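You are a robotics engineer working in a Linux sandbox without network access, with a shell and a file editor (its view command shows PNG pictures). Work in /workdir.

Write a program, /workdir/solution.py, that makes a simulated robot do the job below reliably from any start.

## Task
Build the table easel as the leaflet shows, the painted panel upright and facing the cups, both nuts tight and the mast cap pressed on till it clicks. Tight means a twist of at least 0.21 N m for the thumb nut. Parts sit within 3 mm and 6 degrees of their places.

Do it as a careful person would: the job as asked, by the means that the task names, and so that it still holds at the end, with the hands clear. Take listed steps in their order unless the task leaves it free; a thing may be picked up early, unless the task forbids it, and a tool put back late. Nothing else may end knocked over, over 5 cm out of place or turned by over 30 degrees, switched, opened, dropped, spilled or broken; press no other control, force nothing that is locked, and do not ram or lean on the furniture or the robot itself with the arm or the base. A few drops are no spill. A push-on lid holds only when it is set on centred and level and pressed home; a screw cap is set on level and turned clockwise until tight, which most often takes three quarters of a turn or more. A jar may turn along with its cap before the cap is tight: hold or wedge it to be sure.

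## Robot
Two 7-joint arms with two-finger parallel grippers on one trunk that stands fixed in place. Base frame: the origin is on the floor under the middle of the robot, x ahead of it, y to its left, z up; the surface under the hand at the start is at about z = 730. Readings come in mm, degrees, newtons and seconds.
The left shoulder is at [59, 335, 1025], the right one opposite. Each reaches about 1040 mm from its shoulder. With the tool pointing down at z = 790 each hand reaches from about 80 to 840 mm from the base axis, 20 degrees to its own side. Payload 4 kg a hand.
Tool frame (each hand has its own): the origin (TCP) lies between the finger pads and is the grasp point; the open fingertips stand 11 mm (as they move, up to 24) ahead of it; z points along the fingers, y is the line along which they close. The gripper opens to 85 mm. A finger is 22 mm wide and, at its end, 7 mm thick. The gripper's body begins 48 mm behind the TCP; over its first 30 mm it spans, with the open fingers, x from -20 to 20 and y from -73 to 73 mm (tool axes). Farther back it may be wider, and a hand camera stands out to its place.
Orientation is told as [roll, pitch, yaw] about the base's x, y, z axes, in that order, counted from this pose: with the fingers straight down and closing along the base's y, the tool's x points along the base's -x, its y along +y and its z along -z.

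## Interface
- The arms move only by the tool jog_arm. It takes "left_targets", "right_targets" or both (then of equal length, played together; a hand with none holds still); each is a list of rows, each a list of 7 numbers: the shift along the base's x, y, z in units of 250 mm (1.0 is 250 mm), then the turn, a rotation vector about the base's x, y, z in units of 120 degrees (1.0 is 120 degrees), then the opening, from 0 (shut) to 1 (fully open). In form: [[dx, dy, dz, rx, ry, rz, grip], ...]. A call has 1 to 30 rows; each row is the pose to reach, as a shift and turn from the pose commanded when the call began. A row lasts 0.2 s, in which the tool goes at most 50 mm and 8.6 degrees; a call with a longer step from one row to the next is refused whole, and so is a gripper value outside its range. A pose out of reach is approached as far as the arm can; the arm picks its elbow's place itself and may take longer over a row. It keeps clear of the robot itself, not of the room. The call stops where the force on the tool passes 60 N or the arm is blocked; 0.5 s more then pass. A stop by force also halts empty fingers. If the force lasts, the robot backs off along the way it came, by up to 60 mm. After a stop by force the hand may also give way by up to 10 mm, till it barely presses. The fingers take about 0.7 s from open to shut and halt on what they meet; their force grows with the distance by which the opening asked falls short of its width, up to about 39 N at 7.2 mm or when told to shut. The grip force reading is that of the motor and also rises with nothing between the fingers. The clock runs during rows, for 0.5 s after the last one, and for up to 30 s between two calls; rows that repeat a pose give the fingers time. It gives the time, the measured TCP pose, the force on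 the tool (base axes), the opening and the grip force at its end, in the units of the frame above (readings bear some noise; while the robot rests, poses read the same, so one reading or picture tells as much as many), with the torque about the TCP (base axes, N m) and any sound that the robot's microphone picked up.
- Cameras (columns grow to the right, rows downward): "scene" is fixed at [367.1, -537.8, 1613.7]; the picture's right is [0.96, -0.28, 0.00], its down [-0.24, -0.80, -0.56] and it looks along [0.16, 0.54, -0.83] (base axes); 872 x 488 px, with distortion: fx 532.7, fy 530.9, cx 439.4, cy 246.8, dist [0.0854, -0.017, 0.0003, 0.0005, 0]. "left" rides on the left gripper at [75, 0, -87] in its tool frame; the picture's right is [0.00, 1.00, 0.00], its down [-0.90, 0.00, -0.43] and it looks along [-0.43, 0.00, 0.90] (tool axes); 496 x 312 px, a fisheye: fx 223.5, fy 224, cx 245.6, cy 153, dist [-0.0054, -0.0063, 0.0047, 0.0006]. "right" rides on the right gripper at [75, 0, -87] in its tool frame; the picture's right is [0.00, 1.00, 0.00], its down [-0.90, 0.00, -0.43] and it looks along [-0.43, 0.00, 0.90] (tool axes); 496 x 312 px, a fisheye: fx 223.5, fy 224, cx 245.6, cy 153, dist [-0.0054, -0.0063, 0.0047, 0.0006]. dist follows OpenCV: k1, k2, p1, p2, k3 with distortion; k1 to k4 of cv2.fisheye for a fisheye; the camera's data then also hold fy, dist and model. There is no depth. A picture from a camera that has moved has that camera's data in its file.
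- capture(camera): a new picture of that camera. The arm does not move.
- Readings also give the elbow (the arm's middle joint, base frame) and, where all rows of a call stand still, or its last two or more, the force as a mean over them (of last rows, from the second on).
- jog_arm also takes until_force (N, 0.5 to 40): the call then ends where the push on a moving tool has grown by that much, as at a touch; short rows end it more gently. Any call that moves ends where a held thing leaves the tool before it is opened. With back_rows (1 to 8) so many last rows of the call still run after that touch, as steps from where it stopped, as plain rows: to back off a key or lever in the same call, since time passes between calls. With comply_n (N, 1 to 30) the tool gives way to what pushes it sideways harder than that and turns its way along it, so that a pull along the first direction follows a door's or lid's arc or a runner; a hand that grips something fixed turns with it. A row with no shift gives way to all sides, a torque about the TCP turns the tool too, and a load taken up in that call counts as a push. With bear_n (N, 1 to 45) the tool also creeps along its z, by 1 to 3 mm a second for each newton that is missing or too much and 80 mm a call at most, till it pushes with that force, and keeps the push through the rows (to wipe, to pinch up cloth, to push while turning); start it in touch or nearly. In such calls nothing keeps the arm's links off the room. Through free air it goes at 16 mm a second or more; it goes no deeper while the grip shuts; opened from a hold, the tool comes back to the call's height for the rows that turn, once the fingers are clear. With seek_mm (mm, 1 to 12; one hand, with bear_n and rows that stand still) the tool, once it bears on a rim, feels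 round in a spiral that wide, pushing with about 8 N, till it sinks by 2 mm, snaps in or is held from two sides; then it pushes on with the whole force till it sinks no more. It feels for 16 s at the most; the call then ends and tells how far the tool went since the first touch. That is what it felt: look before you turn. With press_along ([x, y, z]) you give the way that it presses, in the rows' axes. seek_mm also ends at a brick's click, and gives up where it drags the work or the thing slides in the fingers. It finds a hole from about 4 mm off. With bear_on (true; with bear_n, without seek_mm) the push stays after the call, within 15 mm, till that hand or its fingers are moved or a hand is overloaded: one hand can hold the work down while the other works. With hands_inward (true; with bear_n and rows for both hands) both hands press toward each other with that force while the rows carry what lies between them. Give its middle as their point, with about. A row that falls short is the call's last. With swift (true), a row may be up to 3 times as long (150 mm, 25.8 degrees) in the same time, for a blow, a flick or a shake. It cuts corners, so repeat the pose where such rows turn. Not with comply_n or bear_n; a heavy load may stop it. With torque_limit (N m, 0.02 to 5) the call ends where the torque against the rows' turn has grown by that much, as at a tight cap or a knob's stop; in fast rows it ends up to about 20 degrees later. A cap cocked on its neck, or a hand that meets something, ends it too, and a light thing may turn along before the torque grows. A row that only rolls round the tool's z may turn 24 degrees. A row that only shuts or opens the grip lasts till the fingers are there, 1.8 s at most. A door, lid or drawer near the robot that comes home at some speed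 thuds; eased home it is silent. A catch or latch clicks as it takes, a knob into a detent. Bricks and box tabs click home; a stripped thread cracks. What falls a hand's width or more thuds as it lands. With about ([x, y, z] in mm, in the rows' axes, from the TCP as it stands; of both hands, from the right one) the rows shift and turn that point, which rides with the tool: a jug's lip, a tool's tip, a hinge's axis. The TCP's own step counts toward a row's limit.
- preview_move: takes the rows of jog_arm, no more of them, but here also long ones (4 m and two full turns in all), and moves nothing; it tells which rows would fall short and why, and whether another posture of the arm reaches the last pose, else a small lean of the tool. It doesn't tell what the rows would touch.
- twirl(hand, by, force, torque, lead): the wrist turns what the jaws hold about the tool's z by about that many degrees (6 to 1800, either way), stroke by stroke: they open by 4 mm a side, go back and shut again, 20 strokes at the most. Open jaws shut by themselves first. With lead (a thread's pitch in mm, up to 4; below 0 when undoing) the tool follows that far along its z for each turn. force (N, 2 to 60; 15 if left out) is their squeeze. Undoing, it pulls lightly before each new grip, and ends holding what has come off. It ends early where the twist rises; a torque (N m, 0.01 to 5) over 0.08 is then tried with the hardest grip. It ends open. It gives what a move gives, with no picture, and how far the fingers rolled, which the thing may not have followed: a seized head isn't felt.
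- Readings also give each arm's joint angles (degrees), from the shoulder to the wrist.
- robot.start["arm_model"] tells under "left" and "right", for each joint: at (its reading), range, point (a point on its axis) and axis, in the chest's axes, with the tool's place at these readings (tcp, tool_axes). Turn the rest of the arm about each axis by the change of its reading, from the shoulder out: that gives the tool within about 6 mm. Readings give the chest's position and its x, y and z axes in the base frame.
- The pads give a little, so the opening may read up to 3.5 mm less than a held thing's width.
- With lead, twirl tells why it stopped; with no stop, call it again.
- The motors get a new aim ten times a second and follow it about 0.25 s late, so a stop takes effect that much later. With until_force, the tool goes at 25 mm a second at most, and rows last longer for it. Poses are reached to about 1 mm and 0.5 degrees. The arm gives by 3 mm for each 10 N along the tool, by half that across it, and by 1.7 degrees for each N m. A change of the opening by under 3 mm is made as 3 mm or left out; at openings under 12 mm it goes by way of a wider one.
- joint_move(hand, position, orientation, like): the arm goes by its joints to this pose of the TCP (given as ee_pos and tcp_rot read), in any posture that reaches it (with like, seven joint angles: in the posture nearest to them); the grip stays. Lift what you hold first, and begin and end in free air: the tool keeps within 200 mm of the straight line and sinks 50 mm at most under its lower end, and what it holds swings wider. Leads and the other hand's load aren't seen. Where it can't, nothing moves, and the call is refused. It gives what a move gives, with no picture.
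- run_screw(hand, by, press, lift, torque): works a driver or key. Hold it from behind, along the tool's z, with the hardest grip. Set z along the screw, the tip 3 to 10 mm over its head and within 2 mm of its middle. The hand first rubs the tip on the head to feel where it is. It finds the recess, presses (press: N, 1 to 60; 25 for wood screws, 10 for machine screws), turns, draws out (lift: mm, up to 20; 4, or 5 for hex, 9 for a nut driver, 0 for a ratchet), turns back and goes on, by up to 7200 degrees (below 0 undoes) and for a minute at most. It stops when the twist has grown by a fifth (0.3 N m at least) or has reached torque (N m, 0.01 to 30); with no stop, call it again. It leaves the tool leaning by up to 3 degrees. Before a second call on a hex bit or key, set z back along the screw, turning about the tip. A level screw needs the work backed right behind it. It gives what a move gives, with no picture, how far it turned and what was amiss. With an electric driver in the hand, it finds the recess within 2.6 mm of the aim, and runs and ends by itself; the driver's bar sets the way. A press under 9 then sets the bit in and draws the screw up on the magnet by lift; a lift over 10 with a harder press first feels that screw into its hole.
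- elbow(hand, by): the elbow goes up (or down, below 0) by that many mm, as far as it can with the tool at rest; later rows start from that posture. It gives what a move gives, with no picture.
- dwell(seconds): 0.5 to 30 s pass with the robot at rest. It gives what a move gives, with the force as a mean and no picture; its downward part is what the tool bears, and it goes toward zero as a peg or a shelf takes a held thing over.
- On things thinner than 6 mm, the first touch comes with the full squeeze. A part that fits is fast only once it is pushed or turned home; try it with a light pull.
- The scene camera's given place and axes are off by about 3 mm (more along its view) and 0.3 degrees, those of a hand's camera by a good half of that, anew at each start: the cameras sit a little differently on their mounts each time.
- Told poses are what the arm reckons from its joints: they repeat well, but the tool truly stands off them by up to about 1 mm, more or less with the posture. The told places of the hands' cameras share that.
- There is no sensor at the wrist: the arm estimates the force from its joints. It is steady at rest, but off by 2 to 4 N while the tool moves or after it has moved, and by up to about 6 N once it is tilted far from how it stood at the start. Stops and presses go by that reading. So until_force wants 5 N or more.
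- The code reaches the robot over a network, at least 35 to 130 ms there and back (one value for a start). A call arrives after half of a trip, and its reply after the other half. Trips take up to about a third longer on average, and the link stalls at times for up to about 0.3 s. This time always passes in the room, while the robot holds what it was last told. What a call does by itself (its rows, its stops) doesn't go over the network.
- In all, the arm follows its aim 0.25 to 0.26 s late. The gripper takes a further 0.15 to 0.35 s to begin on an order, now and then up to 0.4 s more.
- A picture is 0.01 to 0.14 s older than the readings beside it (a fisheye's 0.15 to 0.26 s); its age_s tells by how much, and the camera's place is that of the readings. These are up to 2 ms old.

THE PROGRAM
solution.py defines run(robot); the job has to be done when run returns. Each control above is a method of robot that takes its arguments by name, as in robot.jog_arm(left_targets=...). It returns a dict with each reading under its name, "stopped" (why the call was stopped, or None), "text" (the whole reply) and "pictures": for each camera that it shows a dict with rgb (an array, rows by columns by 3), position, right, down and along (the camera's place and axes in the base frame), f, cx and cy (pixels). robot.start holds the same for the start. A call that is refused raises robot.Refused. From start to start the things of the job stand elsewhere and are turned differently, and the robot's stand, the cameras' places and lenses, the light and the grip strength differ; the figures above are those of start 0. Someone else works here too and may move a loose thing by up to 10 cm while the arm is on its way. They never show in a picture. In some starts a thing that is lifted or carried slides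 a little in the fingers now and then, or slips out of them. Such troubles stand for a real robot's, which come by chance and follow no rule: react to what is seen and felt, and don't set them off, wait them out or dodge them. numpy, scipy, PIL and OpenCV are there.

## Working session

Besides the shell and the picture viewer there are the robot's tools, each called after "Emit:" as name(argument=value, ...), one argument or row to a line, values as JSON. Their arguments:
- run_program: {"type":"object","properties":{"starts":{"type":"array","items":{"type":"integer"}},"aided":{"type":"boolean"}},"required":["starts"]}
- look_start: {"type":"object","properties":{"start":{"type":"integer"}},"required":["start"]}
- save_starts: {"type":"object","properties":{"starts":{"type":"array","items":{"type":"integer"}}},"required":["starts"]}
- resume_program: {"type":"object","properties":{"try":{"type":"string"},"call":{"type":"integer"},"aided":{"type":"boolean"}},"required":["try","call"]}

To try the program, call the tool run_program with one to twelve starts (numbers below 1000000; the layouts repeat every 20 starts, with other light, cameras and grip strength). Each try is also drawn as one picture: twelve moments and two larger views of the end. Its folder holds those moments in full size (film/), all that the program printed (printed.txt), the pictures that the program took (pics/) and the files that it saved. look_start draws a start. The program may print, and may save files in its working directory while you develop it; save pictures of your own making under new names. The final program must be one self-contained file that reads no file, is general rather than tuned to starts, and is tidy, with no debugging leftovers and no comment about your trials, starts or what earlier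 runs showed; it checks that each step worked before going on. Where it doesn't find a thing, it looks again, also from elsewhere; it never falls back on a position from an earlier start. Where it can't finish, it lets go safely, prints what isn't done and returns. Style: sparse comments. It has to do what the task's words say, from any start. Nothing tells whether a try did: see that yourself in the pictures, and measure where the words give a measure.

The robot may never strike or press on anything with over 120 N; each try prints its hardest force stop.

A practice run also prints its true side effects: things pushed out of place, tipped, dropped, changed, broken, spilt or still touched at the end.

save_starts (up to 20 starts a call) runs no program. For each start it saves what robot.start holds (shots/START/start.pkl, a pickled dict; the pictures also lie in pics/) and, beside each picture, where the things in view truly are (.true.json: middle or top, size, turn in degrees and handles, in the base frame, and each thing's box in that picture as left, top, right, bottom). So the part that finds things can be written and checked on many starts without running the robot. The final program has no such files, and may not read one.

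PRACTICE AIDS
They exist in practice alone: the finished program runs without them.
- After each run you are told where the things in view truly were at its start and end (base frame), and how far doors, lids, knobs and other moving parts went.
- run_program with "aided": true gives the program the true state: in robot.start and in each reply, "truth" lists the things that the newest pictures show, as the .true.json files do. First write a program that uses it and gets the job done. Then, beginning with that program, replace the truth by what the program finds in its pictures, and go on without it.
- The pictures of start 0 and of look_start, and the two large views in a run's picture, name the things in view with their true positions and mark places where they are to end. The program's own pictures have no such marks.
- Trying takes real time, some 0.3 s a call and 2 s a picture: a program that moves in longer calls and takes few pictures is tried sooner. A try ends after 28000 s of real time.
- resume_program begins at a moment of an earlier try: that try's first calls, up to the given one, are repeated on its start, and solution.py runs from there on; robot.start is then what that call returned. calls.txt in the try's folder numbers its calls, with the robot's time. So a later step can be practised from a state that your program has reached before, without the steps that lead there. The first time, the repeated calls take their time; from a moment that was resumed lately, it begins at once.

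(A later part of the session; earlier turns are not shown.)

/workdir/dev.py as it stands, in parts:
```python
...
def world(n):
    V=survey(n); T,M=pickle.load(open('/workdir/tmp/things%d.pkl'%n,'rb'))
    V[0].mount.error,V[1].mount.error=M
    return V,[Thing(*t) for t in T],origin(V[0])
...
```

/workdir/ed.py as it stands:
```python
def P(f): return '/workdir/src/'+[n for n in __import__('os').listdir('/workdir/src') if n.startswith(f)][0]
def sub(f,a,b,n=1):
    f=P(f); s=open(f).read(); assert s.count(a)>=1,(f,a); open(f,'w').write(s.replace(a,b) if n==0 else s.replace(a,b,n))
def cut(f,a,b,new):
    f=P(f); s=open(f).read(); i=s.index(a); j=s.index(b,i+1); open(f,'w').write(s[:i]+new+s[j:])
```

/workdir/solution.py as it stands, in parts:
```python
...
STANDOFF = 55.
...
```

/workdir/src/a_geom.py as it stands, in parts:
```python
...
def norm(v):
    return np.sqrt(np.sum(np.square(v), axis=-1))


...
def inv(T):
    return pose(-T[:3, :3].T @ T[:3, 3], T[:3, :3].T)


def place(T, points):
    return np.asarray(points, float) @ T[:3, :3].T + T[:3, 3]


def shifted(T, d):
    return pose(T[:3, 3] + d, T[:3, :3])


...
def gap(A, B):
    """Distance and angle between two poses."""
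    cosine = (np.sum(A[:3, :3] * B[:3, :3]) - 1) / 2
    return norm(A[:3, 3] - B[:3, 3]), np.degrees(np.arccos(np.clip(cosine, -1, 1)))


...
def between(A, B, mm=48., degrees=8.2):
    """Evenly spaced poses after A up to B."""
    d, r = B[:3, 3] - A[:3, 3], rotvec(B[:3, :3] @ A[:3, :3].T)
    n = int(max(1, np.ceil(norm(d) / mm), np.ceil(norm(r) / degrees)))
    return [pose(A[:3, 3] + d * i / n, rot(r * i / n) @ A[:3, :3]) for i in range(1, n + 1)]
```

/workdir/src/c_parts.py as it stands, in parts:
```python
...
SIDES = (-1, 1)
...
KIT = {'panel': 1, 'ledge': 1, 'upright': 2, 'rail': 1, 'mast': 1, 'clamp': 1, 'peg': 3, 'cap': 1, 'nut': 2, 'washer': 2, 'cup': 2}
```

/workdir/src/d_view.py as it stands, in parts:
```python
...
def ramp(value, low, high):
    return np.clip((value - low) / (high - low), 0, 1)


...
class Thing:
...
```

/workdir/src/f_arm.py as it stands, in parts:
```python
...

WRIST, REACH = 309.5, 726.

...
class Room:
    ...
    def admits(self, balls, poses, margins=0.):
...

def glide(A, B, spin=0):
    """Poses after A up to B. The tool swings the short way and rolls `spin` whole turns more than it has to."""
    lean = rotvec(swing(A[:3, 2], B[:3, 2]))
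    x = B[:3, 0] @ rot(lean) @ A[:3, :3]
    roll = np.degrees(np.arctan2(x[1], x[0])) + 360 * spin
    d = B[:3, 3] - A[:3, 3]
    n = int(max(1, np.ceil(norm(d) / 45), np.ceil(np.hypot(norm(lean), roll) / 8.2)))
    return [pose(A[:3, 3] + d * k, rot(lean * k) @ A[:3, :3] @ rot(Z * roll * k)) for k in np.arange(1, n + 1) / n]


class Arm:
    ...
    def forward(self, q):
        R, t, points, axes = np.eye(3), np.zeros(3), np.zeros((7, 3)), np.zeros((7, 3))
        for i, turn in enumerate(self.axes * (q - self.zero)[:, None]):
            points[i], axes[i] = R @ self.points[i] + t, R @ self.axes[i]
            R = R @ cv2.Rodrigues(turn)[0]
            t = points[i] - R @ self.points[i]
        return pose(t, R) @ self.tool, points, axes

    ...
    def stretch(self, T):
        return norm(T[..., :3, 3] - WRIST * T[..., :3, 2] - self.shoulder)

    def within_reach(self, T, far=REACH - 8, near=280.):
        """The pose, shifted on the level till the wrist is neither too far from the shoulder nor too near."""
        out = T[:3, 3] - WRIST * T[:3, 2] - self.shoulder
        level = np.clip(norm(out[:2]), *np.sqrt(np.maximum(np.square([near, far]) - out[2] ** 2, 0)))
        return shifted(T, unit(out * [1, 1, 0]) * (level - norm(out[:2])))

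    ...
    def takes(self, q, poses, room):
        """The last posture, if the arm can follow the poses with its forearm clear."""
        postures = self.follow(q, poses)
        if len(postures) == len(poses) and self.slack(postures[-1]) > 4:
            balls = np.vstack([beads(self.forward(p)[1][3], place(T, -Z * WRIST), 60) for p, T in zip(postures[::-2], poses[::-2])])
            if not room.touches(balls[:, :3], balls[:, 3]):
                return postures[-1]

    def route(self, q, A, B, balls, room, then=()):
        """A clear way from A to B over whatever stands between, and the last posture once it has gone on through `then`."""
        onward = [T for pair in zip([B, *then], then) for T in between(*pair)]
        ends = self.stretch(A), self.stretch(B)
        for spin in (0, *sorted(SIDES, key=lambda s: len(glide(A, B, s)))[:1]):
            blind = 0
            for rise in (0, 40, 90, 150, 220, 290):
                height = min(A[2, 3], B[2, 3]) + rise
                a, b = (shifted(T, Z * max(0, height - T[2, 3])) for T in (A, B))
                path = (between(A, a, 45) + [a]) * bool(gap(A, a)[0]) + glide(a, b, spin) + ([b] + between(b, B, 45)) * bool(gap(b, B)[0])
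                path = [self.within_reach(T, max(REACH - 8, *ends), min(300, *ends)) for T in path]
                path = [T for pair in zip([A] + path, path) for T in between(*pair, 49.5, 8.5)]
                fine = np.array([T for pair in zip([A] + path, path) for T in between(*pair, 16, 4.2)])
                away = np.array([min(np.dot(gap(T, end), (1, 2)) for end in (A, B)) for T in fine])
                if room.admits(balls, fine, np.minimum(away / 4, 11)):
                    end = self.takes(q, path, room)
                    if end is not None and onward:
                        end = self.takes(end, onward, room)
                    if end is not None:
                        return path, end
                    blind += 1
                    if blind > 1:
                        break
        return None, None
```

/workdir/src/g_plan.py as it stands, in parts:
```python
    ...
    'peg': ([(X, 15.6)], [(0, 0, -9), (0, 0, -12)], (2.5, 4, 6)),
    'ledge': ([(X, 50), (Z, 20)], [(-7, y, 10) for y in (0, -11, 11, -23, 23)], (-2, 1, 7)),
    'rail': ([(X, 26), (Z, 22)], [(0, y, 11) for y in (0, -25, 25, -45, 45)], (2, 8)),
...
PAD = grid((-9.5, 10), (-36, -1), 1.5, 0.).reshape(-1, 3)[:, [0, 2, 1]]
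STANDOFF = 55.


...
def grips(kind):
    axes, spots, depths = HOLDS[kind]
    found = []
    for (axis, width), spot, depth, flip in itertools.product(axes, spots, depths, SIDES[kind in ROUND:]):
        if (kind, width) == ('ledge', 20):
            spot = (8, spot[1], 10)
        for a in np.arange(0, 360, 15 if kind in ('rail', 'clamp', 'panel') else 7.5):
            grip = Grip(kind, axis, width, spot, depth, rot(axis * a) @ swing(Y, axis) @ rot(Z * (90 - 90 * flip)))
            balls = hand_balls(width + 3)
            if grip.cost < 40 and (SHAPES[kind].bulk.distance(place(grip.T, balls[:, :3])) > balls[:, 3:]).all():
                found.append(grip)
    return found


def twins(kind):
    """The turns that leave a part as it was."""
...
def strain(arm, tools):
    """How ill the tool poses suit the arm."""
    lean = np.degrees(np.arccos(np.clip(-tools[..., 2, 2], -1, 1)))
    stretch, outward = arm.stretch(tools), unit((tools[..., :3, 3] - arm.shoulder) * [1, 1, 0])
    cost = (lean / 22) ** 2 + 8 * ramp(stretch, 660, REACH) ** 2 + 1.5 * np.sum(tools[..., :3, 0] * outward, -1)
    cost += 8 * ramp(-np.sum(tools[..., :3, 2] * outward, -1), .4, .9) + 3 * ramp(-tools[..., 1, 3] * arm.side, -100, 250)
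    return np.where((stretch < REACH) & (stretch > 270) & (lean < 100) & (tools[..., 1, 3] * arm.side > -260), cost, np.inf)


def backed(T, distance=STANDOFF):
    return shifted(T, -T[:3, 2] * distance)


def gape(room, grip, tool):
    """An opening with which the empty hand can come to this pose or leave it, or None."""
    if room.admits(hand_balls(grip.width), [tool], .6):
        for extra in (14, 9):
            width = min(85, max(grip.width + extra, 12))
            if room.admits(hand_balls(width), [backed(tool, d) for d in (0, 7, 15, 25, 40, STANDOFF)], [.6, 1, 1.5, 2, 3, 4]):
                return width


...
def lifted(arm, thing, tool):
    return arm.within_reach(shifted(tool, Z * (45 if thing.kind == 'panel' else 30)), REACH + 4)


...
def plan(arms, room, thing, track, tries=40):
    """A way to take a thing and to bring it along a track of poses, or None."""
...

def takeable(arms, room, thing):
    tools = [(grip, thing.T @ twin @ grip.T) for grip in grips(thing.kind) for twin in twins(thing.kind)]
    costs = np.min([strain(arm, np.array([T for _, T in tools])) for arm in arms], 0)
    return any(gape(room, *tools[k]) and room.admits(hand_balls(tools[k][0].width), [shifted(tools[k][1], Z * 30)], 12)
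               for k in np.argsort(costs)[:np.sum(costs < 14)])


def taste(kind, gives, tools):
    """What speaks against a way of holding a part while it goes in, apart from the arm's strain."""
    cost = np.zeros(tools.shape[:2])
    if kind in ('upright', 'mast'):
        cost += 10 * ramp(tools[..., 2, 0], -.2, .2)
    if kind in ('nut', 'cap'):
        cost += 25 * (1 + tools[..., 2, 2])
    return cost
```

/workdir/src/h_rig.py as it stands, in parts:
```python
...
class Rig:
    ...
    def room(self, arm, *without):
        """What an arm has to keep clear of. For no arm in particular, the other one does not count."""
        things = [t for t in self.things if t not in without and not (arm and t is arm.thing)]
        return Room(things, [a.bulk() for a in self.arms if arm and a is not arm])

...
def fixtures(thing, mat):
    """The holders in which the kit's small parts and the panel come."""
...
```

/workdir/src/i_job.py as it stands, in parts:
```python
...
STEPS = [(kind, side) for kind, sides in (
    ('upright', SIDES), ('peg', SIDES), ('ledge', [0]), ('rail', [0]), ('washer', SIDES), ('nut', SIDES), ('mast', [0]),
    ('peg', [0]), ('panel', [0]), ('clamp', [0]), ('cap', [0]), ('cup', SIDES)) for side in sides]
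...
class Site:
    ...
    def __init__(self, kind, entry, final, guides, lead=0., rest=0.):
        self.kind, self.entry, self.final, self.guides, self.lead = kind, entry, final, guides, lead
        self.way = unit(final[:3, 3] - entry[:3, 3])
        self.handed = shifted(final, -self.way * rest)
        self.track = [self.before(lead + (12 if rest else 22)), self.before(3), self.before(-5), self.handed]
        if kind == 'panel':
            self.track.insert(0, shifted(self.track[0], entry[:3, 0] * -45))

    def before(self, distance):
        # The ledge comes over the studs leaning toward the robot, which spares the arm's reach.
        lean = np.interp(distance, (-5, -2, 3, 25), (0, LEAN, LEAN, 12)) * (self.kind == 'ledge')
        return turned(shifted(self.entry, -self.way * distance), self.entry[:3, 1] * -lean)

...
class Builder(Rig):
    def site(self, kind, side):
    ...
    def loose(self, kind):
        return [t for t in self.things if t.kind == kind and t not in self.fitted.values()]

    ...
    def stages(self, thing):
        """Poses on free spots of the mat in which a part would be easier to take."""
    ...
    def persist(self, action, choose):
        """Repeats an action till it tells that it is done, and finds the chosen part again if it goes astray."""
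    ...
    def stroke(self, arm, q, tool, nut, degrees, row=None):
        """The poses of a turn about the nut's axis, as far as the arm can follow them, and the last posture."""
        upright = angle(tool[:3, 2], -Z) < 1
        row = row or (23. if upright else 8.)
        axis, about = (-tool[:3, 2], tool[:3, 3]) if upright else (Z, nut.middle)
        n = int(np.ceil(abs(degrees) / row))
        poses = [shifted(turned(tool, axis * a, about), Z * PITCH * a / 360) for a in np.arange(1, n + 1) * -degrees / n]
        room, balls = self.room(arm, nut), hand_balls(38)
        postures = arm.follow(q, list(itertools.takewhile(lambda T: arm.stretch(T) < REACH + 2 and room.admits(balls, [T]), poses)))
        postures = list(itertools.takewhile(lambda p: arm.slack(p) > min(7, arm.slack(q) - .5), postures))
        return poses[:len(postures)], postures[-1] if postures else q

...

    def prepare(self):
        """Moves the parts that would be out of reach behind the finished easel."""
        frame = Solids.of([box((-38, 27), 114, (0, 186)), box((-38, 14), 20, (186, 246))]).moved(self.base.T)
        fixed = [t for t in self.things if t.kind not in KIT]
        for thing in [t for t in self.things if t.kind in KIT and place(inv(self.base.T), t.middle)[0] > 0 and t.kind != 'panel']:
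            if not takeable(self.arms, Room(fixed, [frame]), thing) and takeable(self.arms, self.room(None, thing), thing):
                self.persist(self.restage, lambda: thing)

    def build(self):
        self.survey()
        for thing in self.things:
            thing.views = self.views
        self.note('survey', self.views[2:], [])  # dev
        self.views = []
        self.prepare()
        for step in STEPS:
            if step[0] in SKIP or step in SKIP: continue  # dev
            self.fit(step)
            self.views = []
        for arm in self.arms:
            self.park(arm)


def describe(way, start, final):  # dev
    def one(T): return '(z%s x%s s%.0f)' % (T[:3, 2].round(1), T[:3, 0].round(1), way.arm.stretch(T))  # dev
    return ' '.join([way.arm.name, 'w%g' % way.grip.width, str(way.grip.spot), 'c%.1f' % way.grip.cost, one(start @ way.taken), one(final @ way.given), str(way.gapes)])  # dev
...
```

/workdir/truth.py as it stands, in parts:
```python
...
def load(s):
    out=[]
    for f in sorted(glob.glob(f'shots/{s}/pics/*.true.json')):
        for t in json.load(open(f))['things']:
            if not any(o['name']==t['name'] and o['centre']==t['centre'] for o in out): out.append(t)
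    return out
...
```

```bash
cd /workdir && python - <<'E'
from ed import *
cut('g','def takeable(','def taste(','')
cut('i','    def prepare(self):','    def build(self):','''    def prepare(self):
        """Fetches the parts that would be hard to reach behind the finished easel."""
        for thing in list(self.things):
            x, y, _ = place(inv(self.base.T), thing.middle)
            if thing.kind in KIT and x > 40 and abs(y) < 190:
                self.persist(self.restage, lambda: thing)

''')
E
cat > t14.py <<'E'
from dev import *
class R: pass
def setup(n,k):
  V,T,O=world(n); r=R(); r.start=pickle.load(open('shots/%d/start.pkl'%n,'rb')); b=Builder(r); b.things=T; b.mat=T[0]; b.base=T[1]
  for t in list(T): T+=fixtures(t,b.mat)
  for a in b.arms: a.q=a.home; a.aim=a.at=a.rest
  for step in STEPS[:k]:
    th=b.loose(step[0])[0]; th.T=b.site(*step).final; b.fitted[step]=th
    if step[0]=='nut': th.T=shifted(th.T,-Z*7)
  return b
import dev; dev.REACH=REACH=760
for n,k in ((14,4),(14,11),(10,1)):
  b=setup(n,k); step=STEPS[k]; thing=b.loose(step[0])[0]; site=b.site(*step); room=b.room(None,thing); print(n,step)
  res=[]
  for g in grips(step[0]):
    for tw in twins(step[0]):
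        G=site.handed@tw@g.T
        for a in b.arms:
          s=[a.stretch(T@tw@g.T) for T in site.track]
          if max(s)<760 and min(s)>255 and G[2,2]<-.1 and gape(room,g,G): res.append((round(max(s)),a.name,np.round(s),g.spot,round(g.T[2,3],1),G[:3,2].round(2),G[:3,0].round(2),round(g.cost),any(gape(room,g,thing.T@t2@g.T) for t2 in twins(step[0]))))
  res.sort(key=lambda r:r[0]); print(len(res))
  for x in [r for r in res if r[-1]][:6]+res[:2]: print('  ',*x)
E
python t14.py
```

```text
14 ('ledge', 0)
8
   739 left [700. 726. 739. 715.] [-7.  0. 10.] 29.7 [-0.   -0.13 -0.99] [-0.   -0.99  0.13] 7 True
   740 left [700. 727. 740. 715.] [-7.  0. 10.] 32.7 [-0.   -0.13 -0.99] [-0.   -0.99  0.13] 8 True
   743 right [703. 730. 743. 719.] [-7.  0. 10.] 29.7 [ 0.    0.13 -0.99] [0.   0.99 0.13] 7 True
   744 right [704. 731. 744. 719.] [-7.  0. 10.] 32.7 [ 0.    0.13 -0.99] [0.   0.99 0.13] 8 True
   748 left [709. 735. 748. 724.] [-7. 23. 10.] 29.9 [-0. -0. -1.] [-0. -1.  0.] 10 True
   749 left [709. 736. 749. 724.] [-7. 23. 10.] 32.9 [-0. -0. -1.] [-0. -1.  0.] 10 True
   739 left [700. 726. 739. 715.] [-7.  0. 10.] 29.7 [-0.   -0.13 -0.99] [-0.   -0.99  0.13] 7 True
   740 left [700. 727. 740. 715.] [-7.  0. 10.] 32.7 [-0.   -0.13 -0.99] [-0.   -0.99  0.13] 8 True
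14 ('peg', 0)
74
   719 left [719. 710. 703. 693.] [  0.   0. -12.] -9.1 [ 0.13 -0.5  -0.86] [0.99 0.07 0.11] 14 True
   719 left [719. 710. 703. 693.] [  0.   0. -12.] -9.1 [ 0.13 -0.5  -0.86] [-0.99 -0.07 -0.11] 15 True
   719 left [719. 710. 703. 693.] [  0.   0. -12.] -9.3 [ 0.13 -0.5  -0.86] [0.99 0.07 0.11] 14 True
   719 left [719. 710. 703. 693.] [  0.   0. -12.] -9.3 [ 0.13 -0.5  -0.86] [-0.99 -0.07 -0.11] 15 True
   719 left [719. 710. 703. 693.] [  0.   0. -12.] -9.6 [ 0.13 -0.5  -0.86] [0.99 0.07 0.11] 15 True
   719 left [719. 710. 703. 693.] [  0.   0. -12.] -9.6 [ 0.13 -0.5  -0.86] [-0.99 -0.07 -0.11] 15 True
   719 left [719. 710. 703. 693.] [  0.   0. -12.] -9.1 [ 0.13 -0.5  -0.86] [0.99 0.07 0.11] 14 True
   719 left [719. 710. 703. 693.] [  0.   0. -12.] -9.1 [ 0.13 -0.5  -0.86] [-0.99 -0.07 -0.11] 15 True
10 ('upright', 1)
1342
   595 right [594. 594. 594. 595.] [  0.   0. 128.] 134.3 [ 0.97  0.   -0.26] [ 0.26 -0.    0.97] 13 True
   595 right [594. 594. 594. 595.] [  0.   0. 128.] 134.3 [ 0.97  0.   -0.26] [-0.26  0.   -0.97] 13 True
   595 right [594. 594. 594. 595.] [  0.   0. 128.] 134.3 [ 0.97  0.   -0.26] [-0.26  0.   -0.97] 13 True
   595 right [594. 594. 594. 595.] [  0.   0. 128.] 134.3 [ 0.97  0.   -0.26] [ 0.26 -0.    0.97] 13 True
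   596 right [595. 595. 595. 596.] [  0.   0. 128.] 133.2 [ 0.97  0.   -0.26] [ 0.26 -0.    0.97] 12 True
   596 right [595. 595. 595. 596.] [  0.   0. 128.] 133.2 [ 0.97  0.   -0.26] [-0.26  0.   -0.97] 12 True
   277 left [277. 268. 264. 257.] [  0.   0. 128.] 145.2 [ 0.71  0.   -0.71] [ 0.71 -0.    0.71] 13 False
   277 left [277. 268. 264. 257.] [  0.   0. 128.] 145.2 [ 0.71  0.   -0.71] [-0.71  0.   -0.71] 13 False
```

```bash
cd /workdir && python - <<'E'
from ed import *
cut('f','        for spin in (0,','        return None, None','''        for out, spin in itertools.product((0, 70), (0, min(SIDES, key=lambda s: len(glide(A, B, s))))):
            blind, (C, D) = 0, (backed(T, out) for T in (A, B))
            for rise in (0, 40, 90, 150, 220, 290):
                c, d = (shifted(T, Z * max(0, min(C[2, 3], D[2, 3]) + rise - T[2, 3])) for T in (C, D))
                up, down = ([T for P, Q in zip(leg, leg[1:]) if gap(P, Q)[0] for T in between(P, Q, 45)] for leg in ((A, C, c), (d, D, B)))
                path = up + up[-1:] + glide(c, d, spin) + [d] * bool(down) + down
                path = [self.within_reach(T, max(REACH - 15, *ends), min(300, *ends)) for T in path]
                path = [T for pair in zip([A] + path, path) for T in between(*pair, 49.5, 8.5)]
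                fine = np.array([T for pair in zip([A] + path, path) for T in between(*pair, 16, 4.2)])
                away = np.min([norm(fine[:, :3, 3] - T[:3, 3]) + 80 * norm(norm(fine[:, :3, :3] - T[:3, :3])) for T in (A, B)], 0)
                if room.admits(balls, fine, np.minimum(away / 4, 11)):
                    end = self.takes(q, path, room)
                    if end is not None and onward:
                        end = self.takes(end, onward, room)
                    if end is not None:
                        return path, end
                    blind += 1
                    if blind > 1:
                        break
''')
sub('f',"WRIST, REACH = 309.5, 726.","WRIST, REACH, STANDOFF = 309.5, 732., 55.")
sub('f',"far=REACH - 8,","far=REACH - 15,")
sub('f',"def glide(","def backed(T, distance=STANDOFF):\n    return shifted(T, -T[:3, 2] * distance)\n\n\ndef glide(")
cut('g',"def backed(","def gape(","")
sub('g',"STANDOFF = 55.\n","")
sub('g',"8 * ramp(stretch, 660, REACH) ** 2","14 * ramp(stretch, 650, REACH) ** 3")
sub('g',"REACH + 4","REACH",0)
sub('i',"arm.stretch(T) < REACH + 2","arm.stretch(T) < REACH - 2")
sub('g',"15 if kind in ('rail', 'clamp', 'panel') else 7.5","{'rail': 15, 'clamp': 15, 'panel': 15, 'ledge': 3.75}.get(kind, 7.5)")
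sub('g',"            if grip.cost < 40 and","            if grip.cost < 40 and")
sub('g',"        if (kind, width) == ('ledge', 20):\n            spot = (8, spot[1], 10)\n","")
sub('g',"'ledge': ([(X, 50), (Z, 20)],","'ledge': ([(X, 50)],")
sub('i',"np.interp(distance, (-5, -2, 3, 25)","np.interp(distance, (-12, -5, 3, 25)")
sub('i',"self.before(3), self.before(-5), self.handed]","self.before(3), self.before(-12 * (kind == 'ledge')), self.handed]")
E
cat > t14.py <<'E'
from dev import *
class R: pass
def setup(n,k):
  V,T,O=world(n); r=R(); r.start=pickle.load(open('shots/%d/start.pkl'%n,'rb')); b=Builder(r); b.things=T; b.mat=T[0]; b.base=T[1]
  for t in list(T): T+=fixtures(t,b.mat)
  for a in b.arms: a.q=a.home; a.aim=a.at=a.rest
  for step in STEPS[:k]:
    th=b.loose(step[0])[0]; th.T=b.site(*step).final; b.fitted[step]=th
    if step[0]=='nut': th.T=shifted(th.T,-Z*7)
  return b
if __name__=='__main__':
  b=setup(10,1); a=b.arms[0]
  print([round(a.stretch(a.forward(np.radians([0,40,0,q4,0,40,0]))[0]),1) for q4 in (2,5,10,15,20,145)])
  thing=b.loose('upright')[0]; site=b.site('upright',1); room=b.room(None,thing)
  for final in b.stages(thing):
    w=plan(b.arms,room,thing,[shifted(final,Z*35),final],12); w2=plan(b.arms,room,Thing('upright',final),site.track,12)
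    print(place(final,Z*82).round(),final[:3,2].round(),bool(w),w2 and describe(w2,final,site.final))
E
python t14.py; python t13.py 14 2 9
```

```text
[735.7, 735.2, 733.1, 729.8, 725.0, 244.3]
[452. 340. 752.] [1. 0. 0.] True None
[452. 340. 752.] [-1.  0.  0.] True None
[470. 364. 752.] [1. 0. 0.] True None
[470. 364. 752.] [-1.  0.  0.] True None
[ 320. -176.  752.] [1. 0. 0.] True right w20 [ 0.  0. 80.] c6.1 (z[-0.6  0.  -0.8] x[-0.8 -0.   0.6] s487) (z[ 0.8  0.  -0.6] x[-0.6  0.  -0.8] s610) (34, 34)
[ 320. -176.  752.] [-1.  0.  0.] True None
14 [100. -50.] t840 p79 u2 cpu14 R:upright FAIL:ledge0(there is no way to take ) w7/120 w7/120 HIT:cap
2 [  0. 100.] t695 p85 u4 cpu9 R:cup R:upright
9 [ 50. 100.] t701 p83 u2 cpu8 R:cup SHORT HIT:cap
```

```bash
cd /workdir && ls -la && cat build.sh && wc -l src/*.py
```

```text
total 268
drwxr-xr-x  9 agent agent  4096 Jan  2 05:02 .
drwxr-xr-x 22 root  root   4096 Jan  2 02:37 ..
drwxr-xr-x  2 agent agent  4096 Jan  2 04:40 __pycache__
-rw-r--r--  1 agent agent   268 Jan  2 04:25 all10.sh
-rwxr-xr-x  1 agent agent   165 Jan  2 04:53 all13.sh
-rw-r--r--  1 agent agent  1984 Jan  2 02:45 base.py
-rwxr-xr-x  1 agent agent   493 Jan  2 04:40 build.sh
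-rw-r--r--  1 agent agent  4266 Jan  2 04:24 dev.py
-rw-r--r--  1 agent agent   368 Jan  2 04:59 ed.py
-rw-r--r--  1 agent agent  6060 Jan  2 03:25 ex1.py
-rw-r--r--  1 agent agent  5697 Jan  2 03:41 ex2.py
-rw-r--r--  1 agent agent  2942 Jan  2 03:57 ex3.py
-rw-r--r--  1 agent agent  2868 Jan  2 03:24 exhelp.py
-rw-r--r--  1 agent agent   899 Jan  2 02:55 kin.py
-rw-r--r--  1 agent agent     0 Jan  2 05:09 log.txt
-rw-r--r--  1 agent agent   451 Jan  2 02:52 mont.py
drwxr-xr-x  2 agent agent  4096 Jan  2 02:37 pics
-rw-r--r--  1 agent agent  1107 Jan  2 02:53 rect.py
drwxr-xr-x 41 agent agent  4096 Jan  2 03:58 runs
drwxr-xr-x 22 agent agent  4096 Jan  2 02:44 shots
-rwxr-xr-x  1 agent agent   115 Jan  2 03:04 show.sh
-rwxr-xr-x  1 agent agent   133 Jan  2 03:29 showall.sh
-rw-r--r--  1 agent agent 88368 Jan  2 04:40 solution.py
drwxr-xr-x  2 agent agent  4096 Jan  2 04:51 src
drwxr-xr-x  3 agent agent  4096 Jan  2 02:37 start0
-rw-r--r--  1 agent agent   714 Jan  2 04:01 t1.py
-rw-r--r--  1 agent agent  2342 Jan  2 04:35 t10.py
-rw-r--r--  1 agent agent   245 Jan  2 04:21 t11.py
-rw-r--r--  1 agent agent   569 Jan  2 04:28 t12.py
-rw-r--r--  1 agent agent  3192 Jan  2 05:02 t13.py
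-rw-r--r--  1 agent agent   918 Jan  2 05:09 t14.py
-rw-r--r--  1 agent agent   696 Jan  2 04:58 t15.py
-rw-r--r--  1 agent agent  2278 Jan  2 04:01 t2.py
-rw-r--r--  1 agent agent  1180 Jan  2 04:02 t3.py
-rw-r--r--  1 agent agent  2325 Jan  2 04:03 t4.py
-rw-r--r--  1 agent agent  1646 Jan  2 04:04 t5.py
-rw-r--r--  1 agent agent   196 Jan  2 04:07 t6.py
-rw-r--r--  1 agent agent   428 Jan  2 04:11 t7.py
-rw-r--r--  1 agent agent   938 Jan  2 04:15 t8.py
-rw-r--r--  1 agent agent   416 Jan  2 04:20 t9.py
drwxr-xr-x  2 agent agent  4096 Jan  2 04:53 tmp
-rw-r--r--  1 agent agent   706 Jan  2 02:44 truth.py
#!/bin/bash
# build.sh [final]: joins src/*.py; 'final' strips the lines marked '# dev'
cd /workdir
if [ "$1" = final ]; then cat src/*.py | grep -v '# dev$' | cat -s > tmp/s.py; python - <<'P'
import re
s=''.join(l for f in sorted(__import__('glob').glob('/workdir/src/*.py')) for l in open(f) if not l.rstrip().endswith('# dev'))
open('/workdir/solution.py','w').write(re.sub(r'\n{4,}','\n\n\n',s))
P
else cat src/*.py > solution.py; fi
python -m py_compile solution.py && wc -l solution.py
   97 src/a_geom.py
  188 src/b_shape.py
   65 src/c_parts.py
  260 src/d_view.py
  261 src/e_find.py
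  189 src/f_arm.py
  156 src/g_plan.py
  287 src/h_rig.py
  480 src/i_job.py
 1983 total
```

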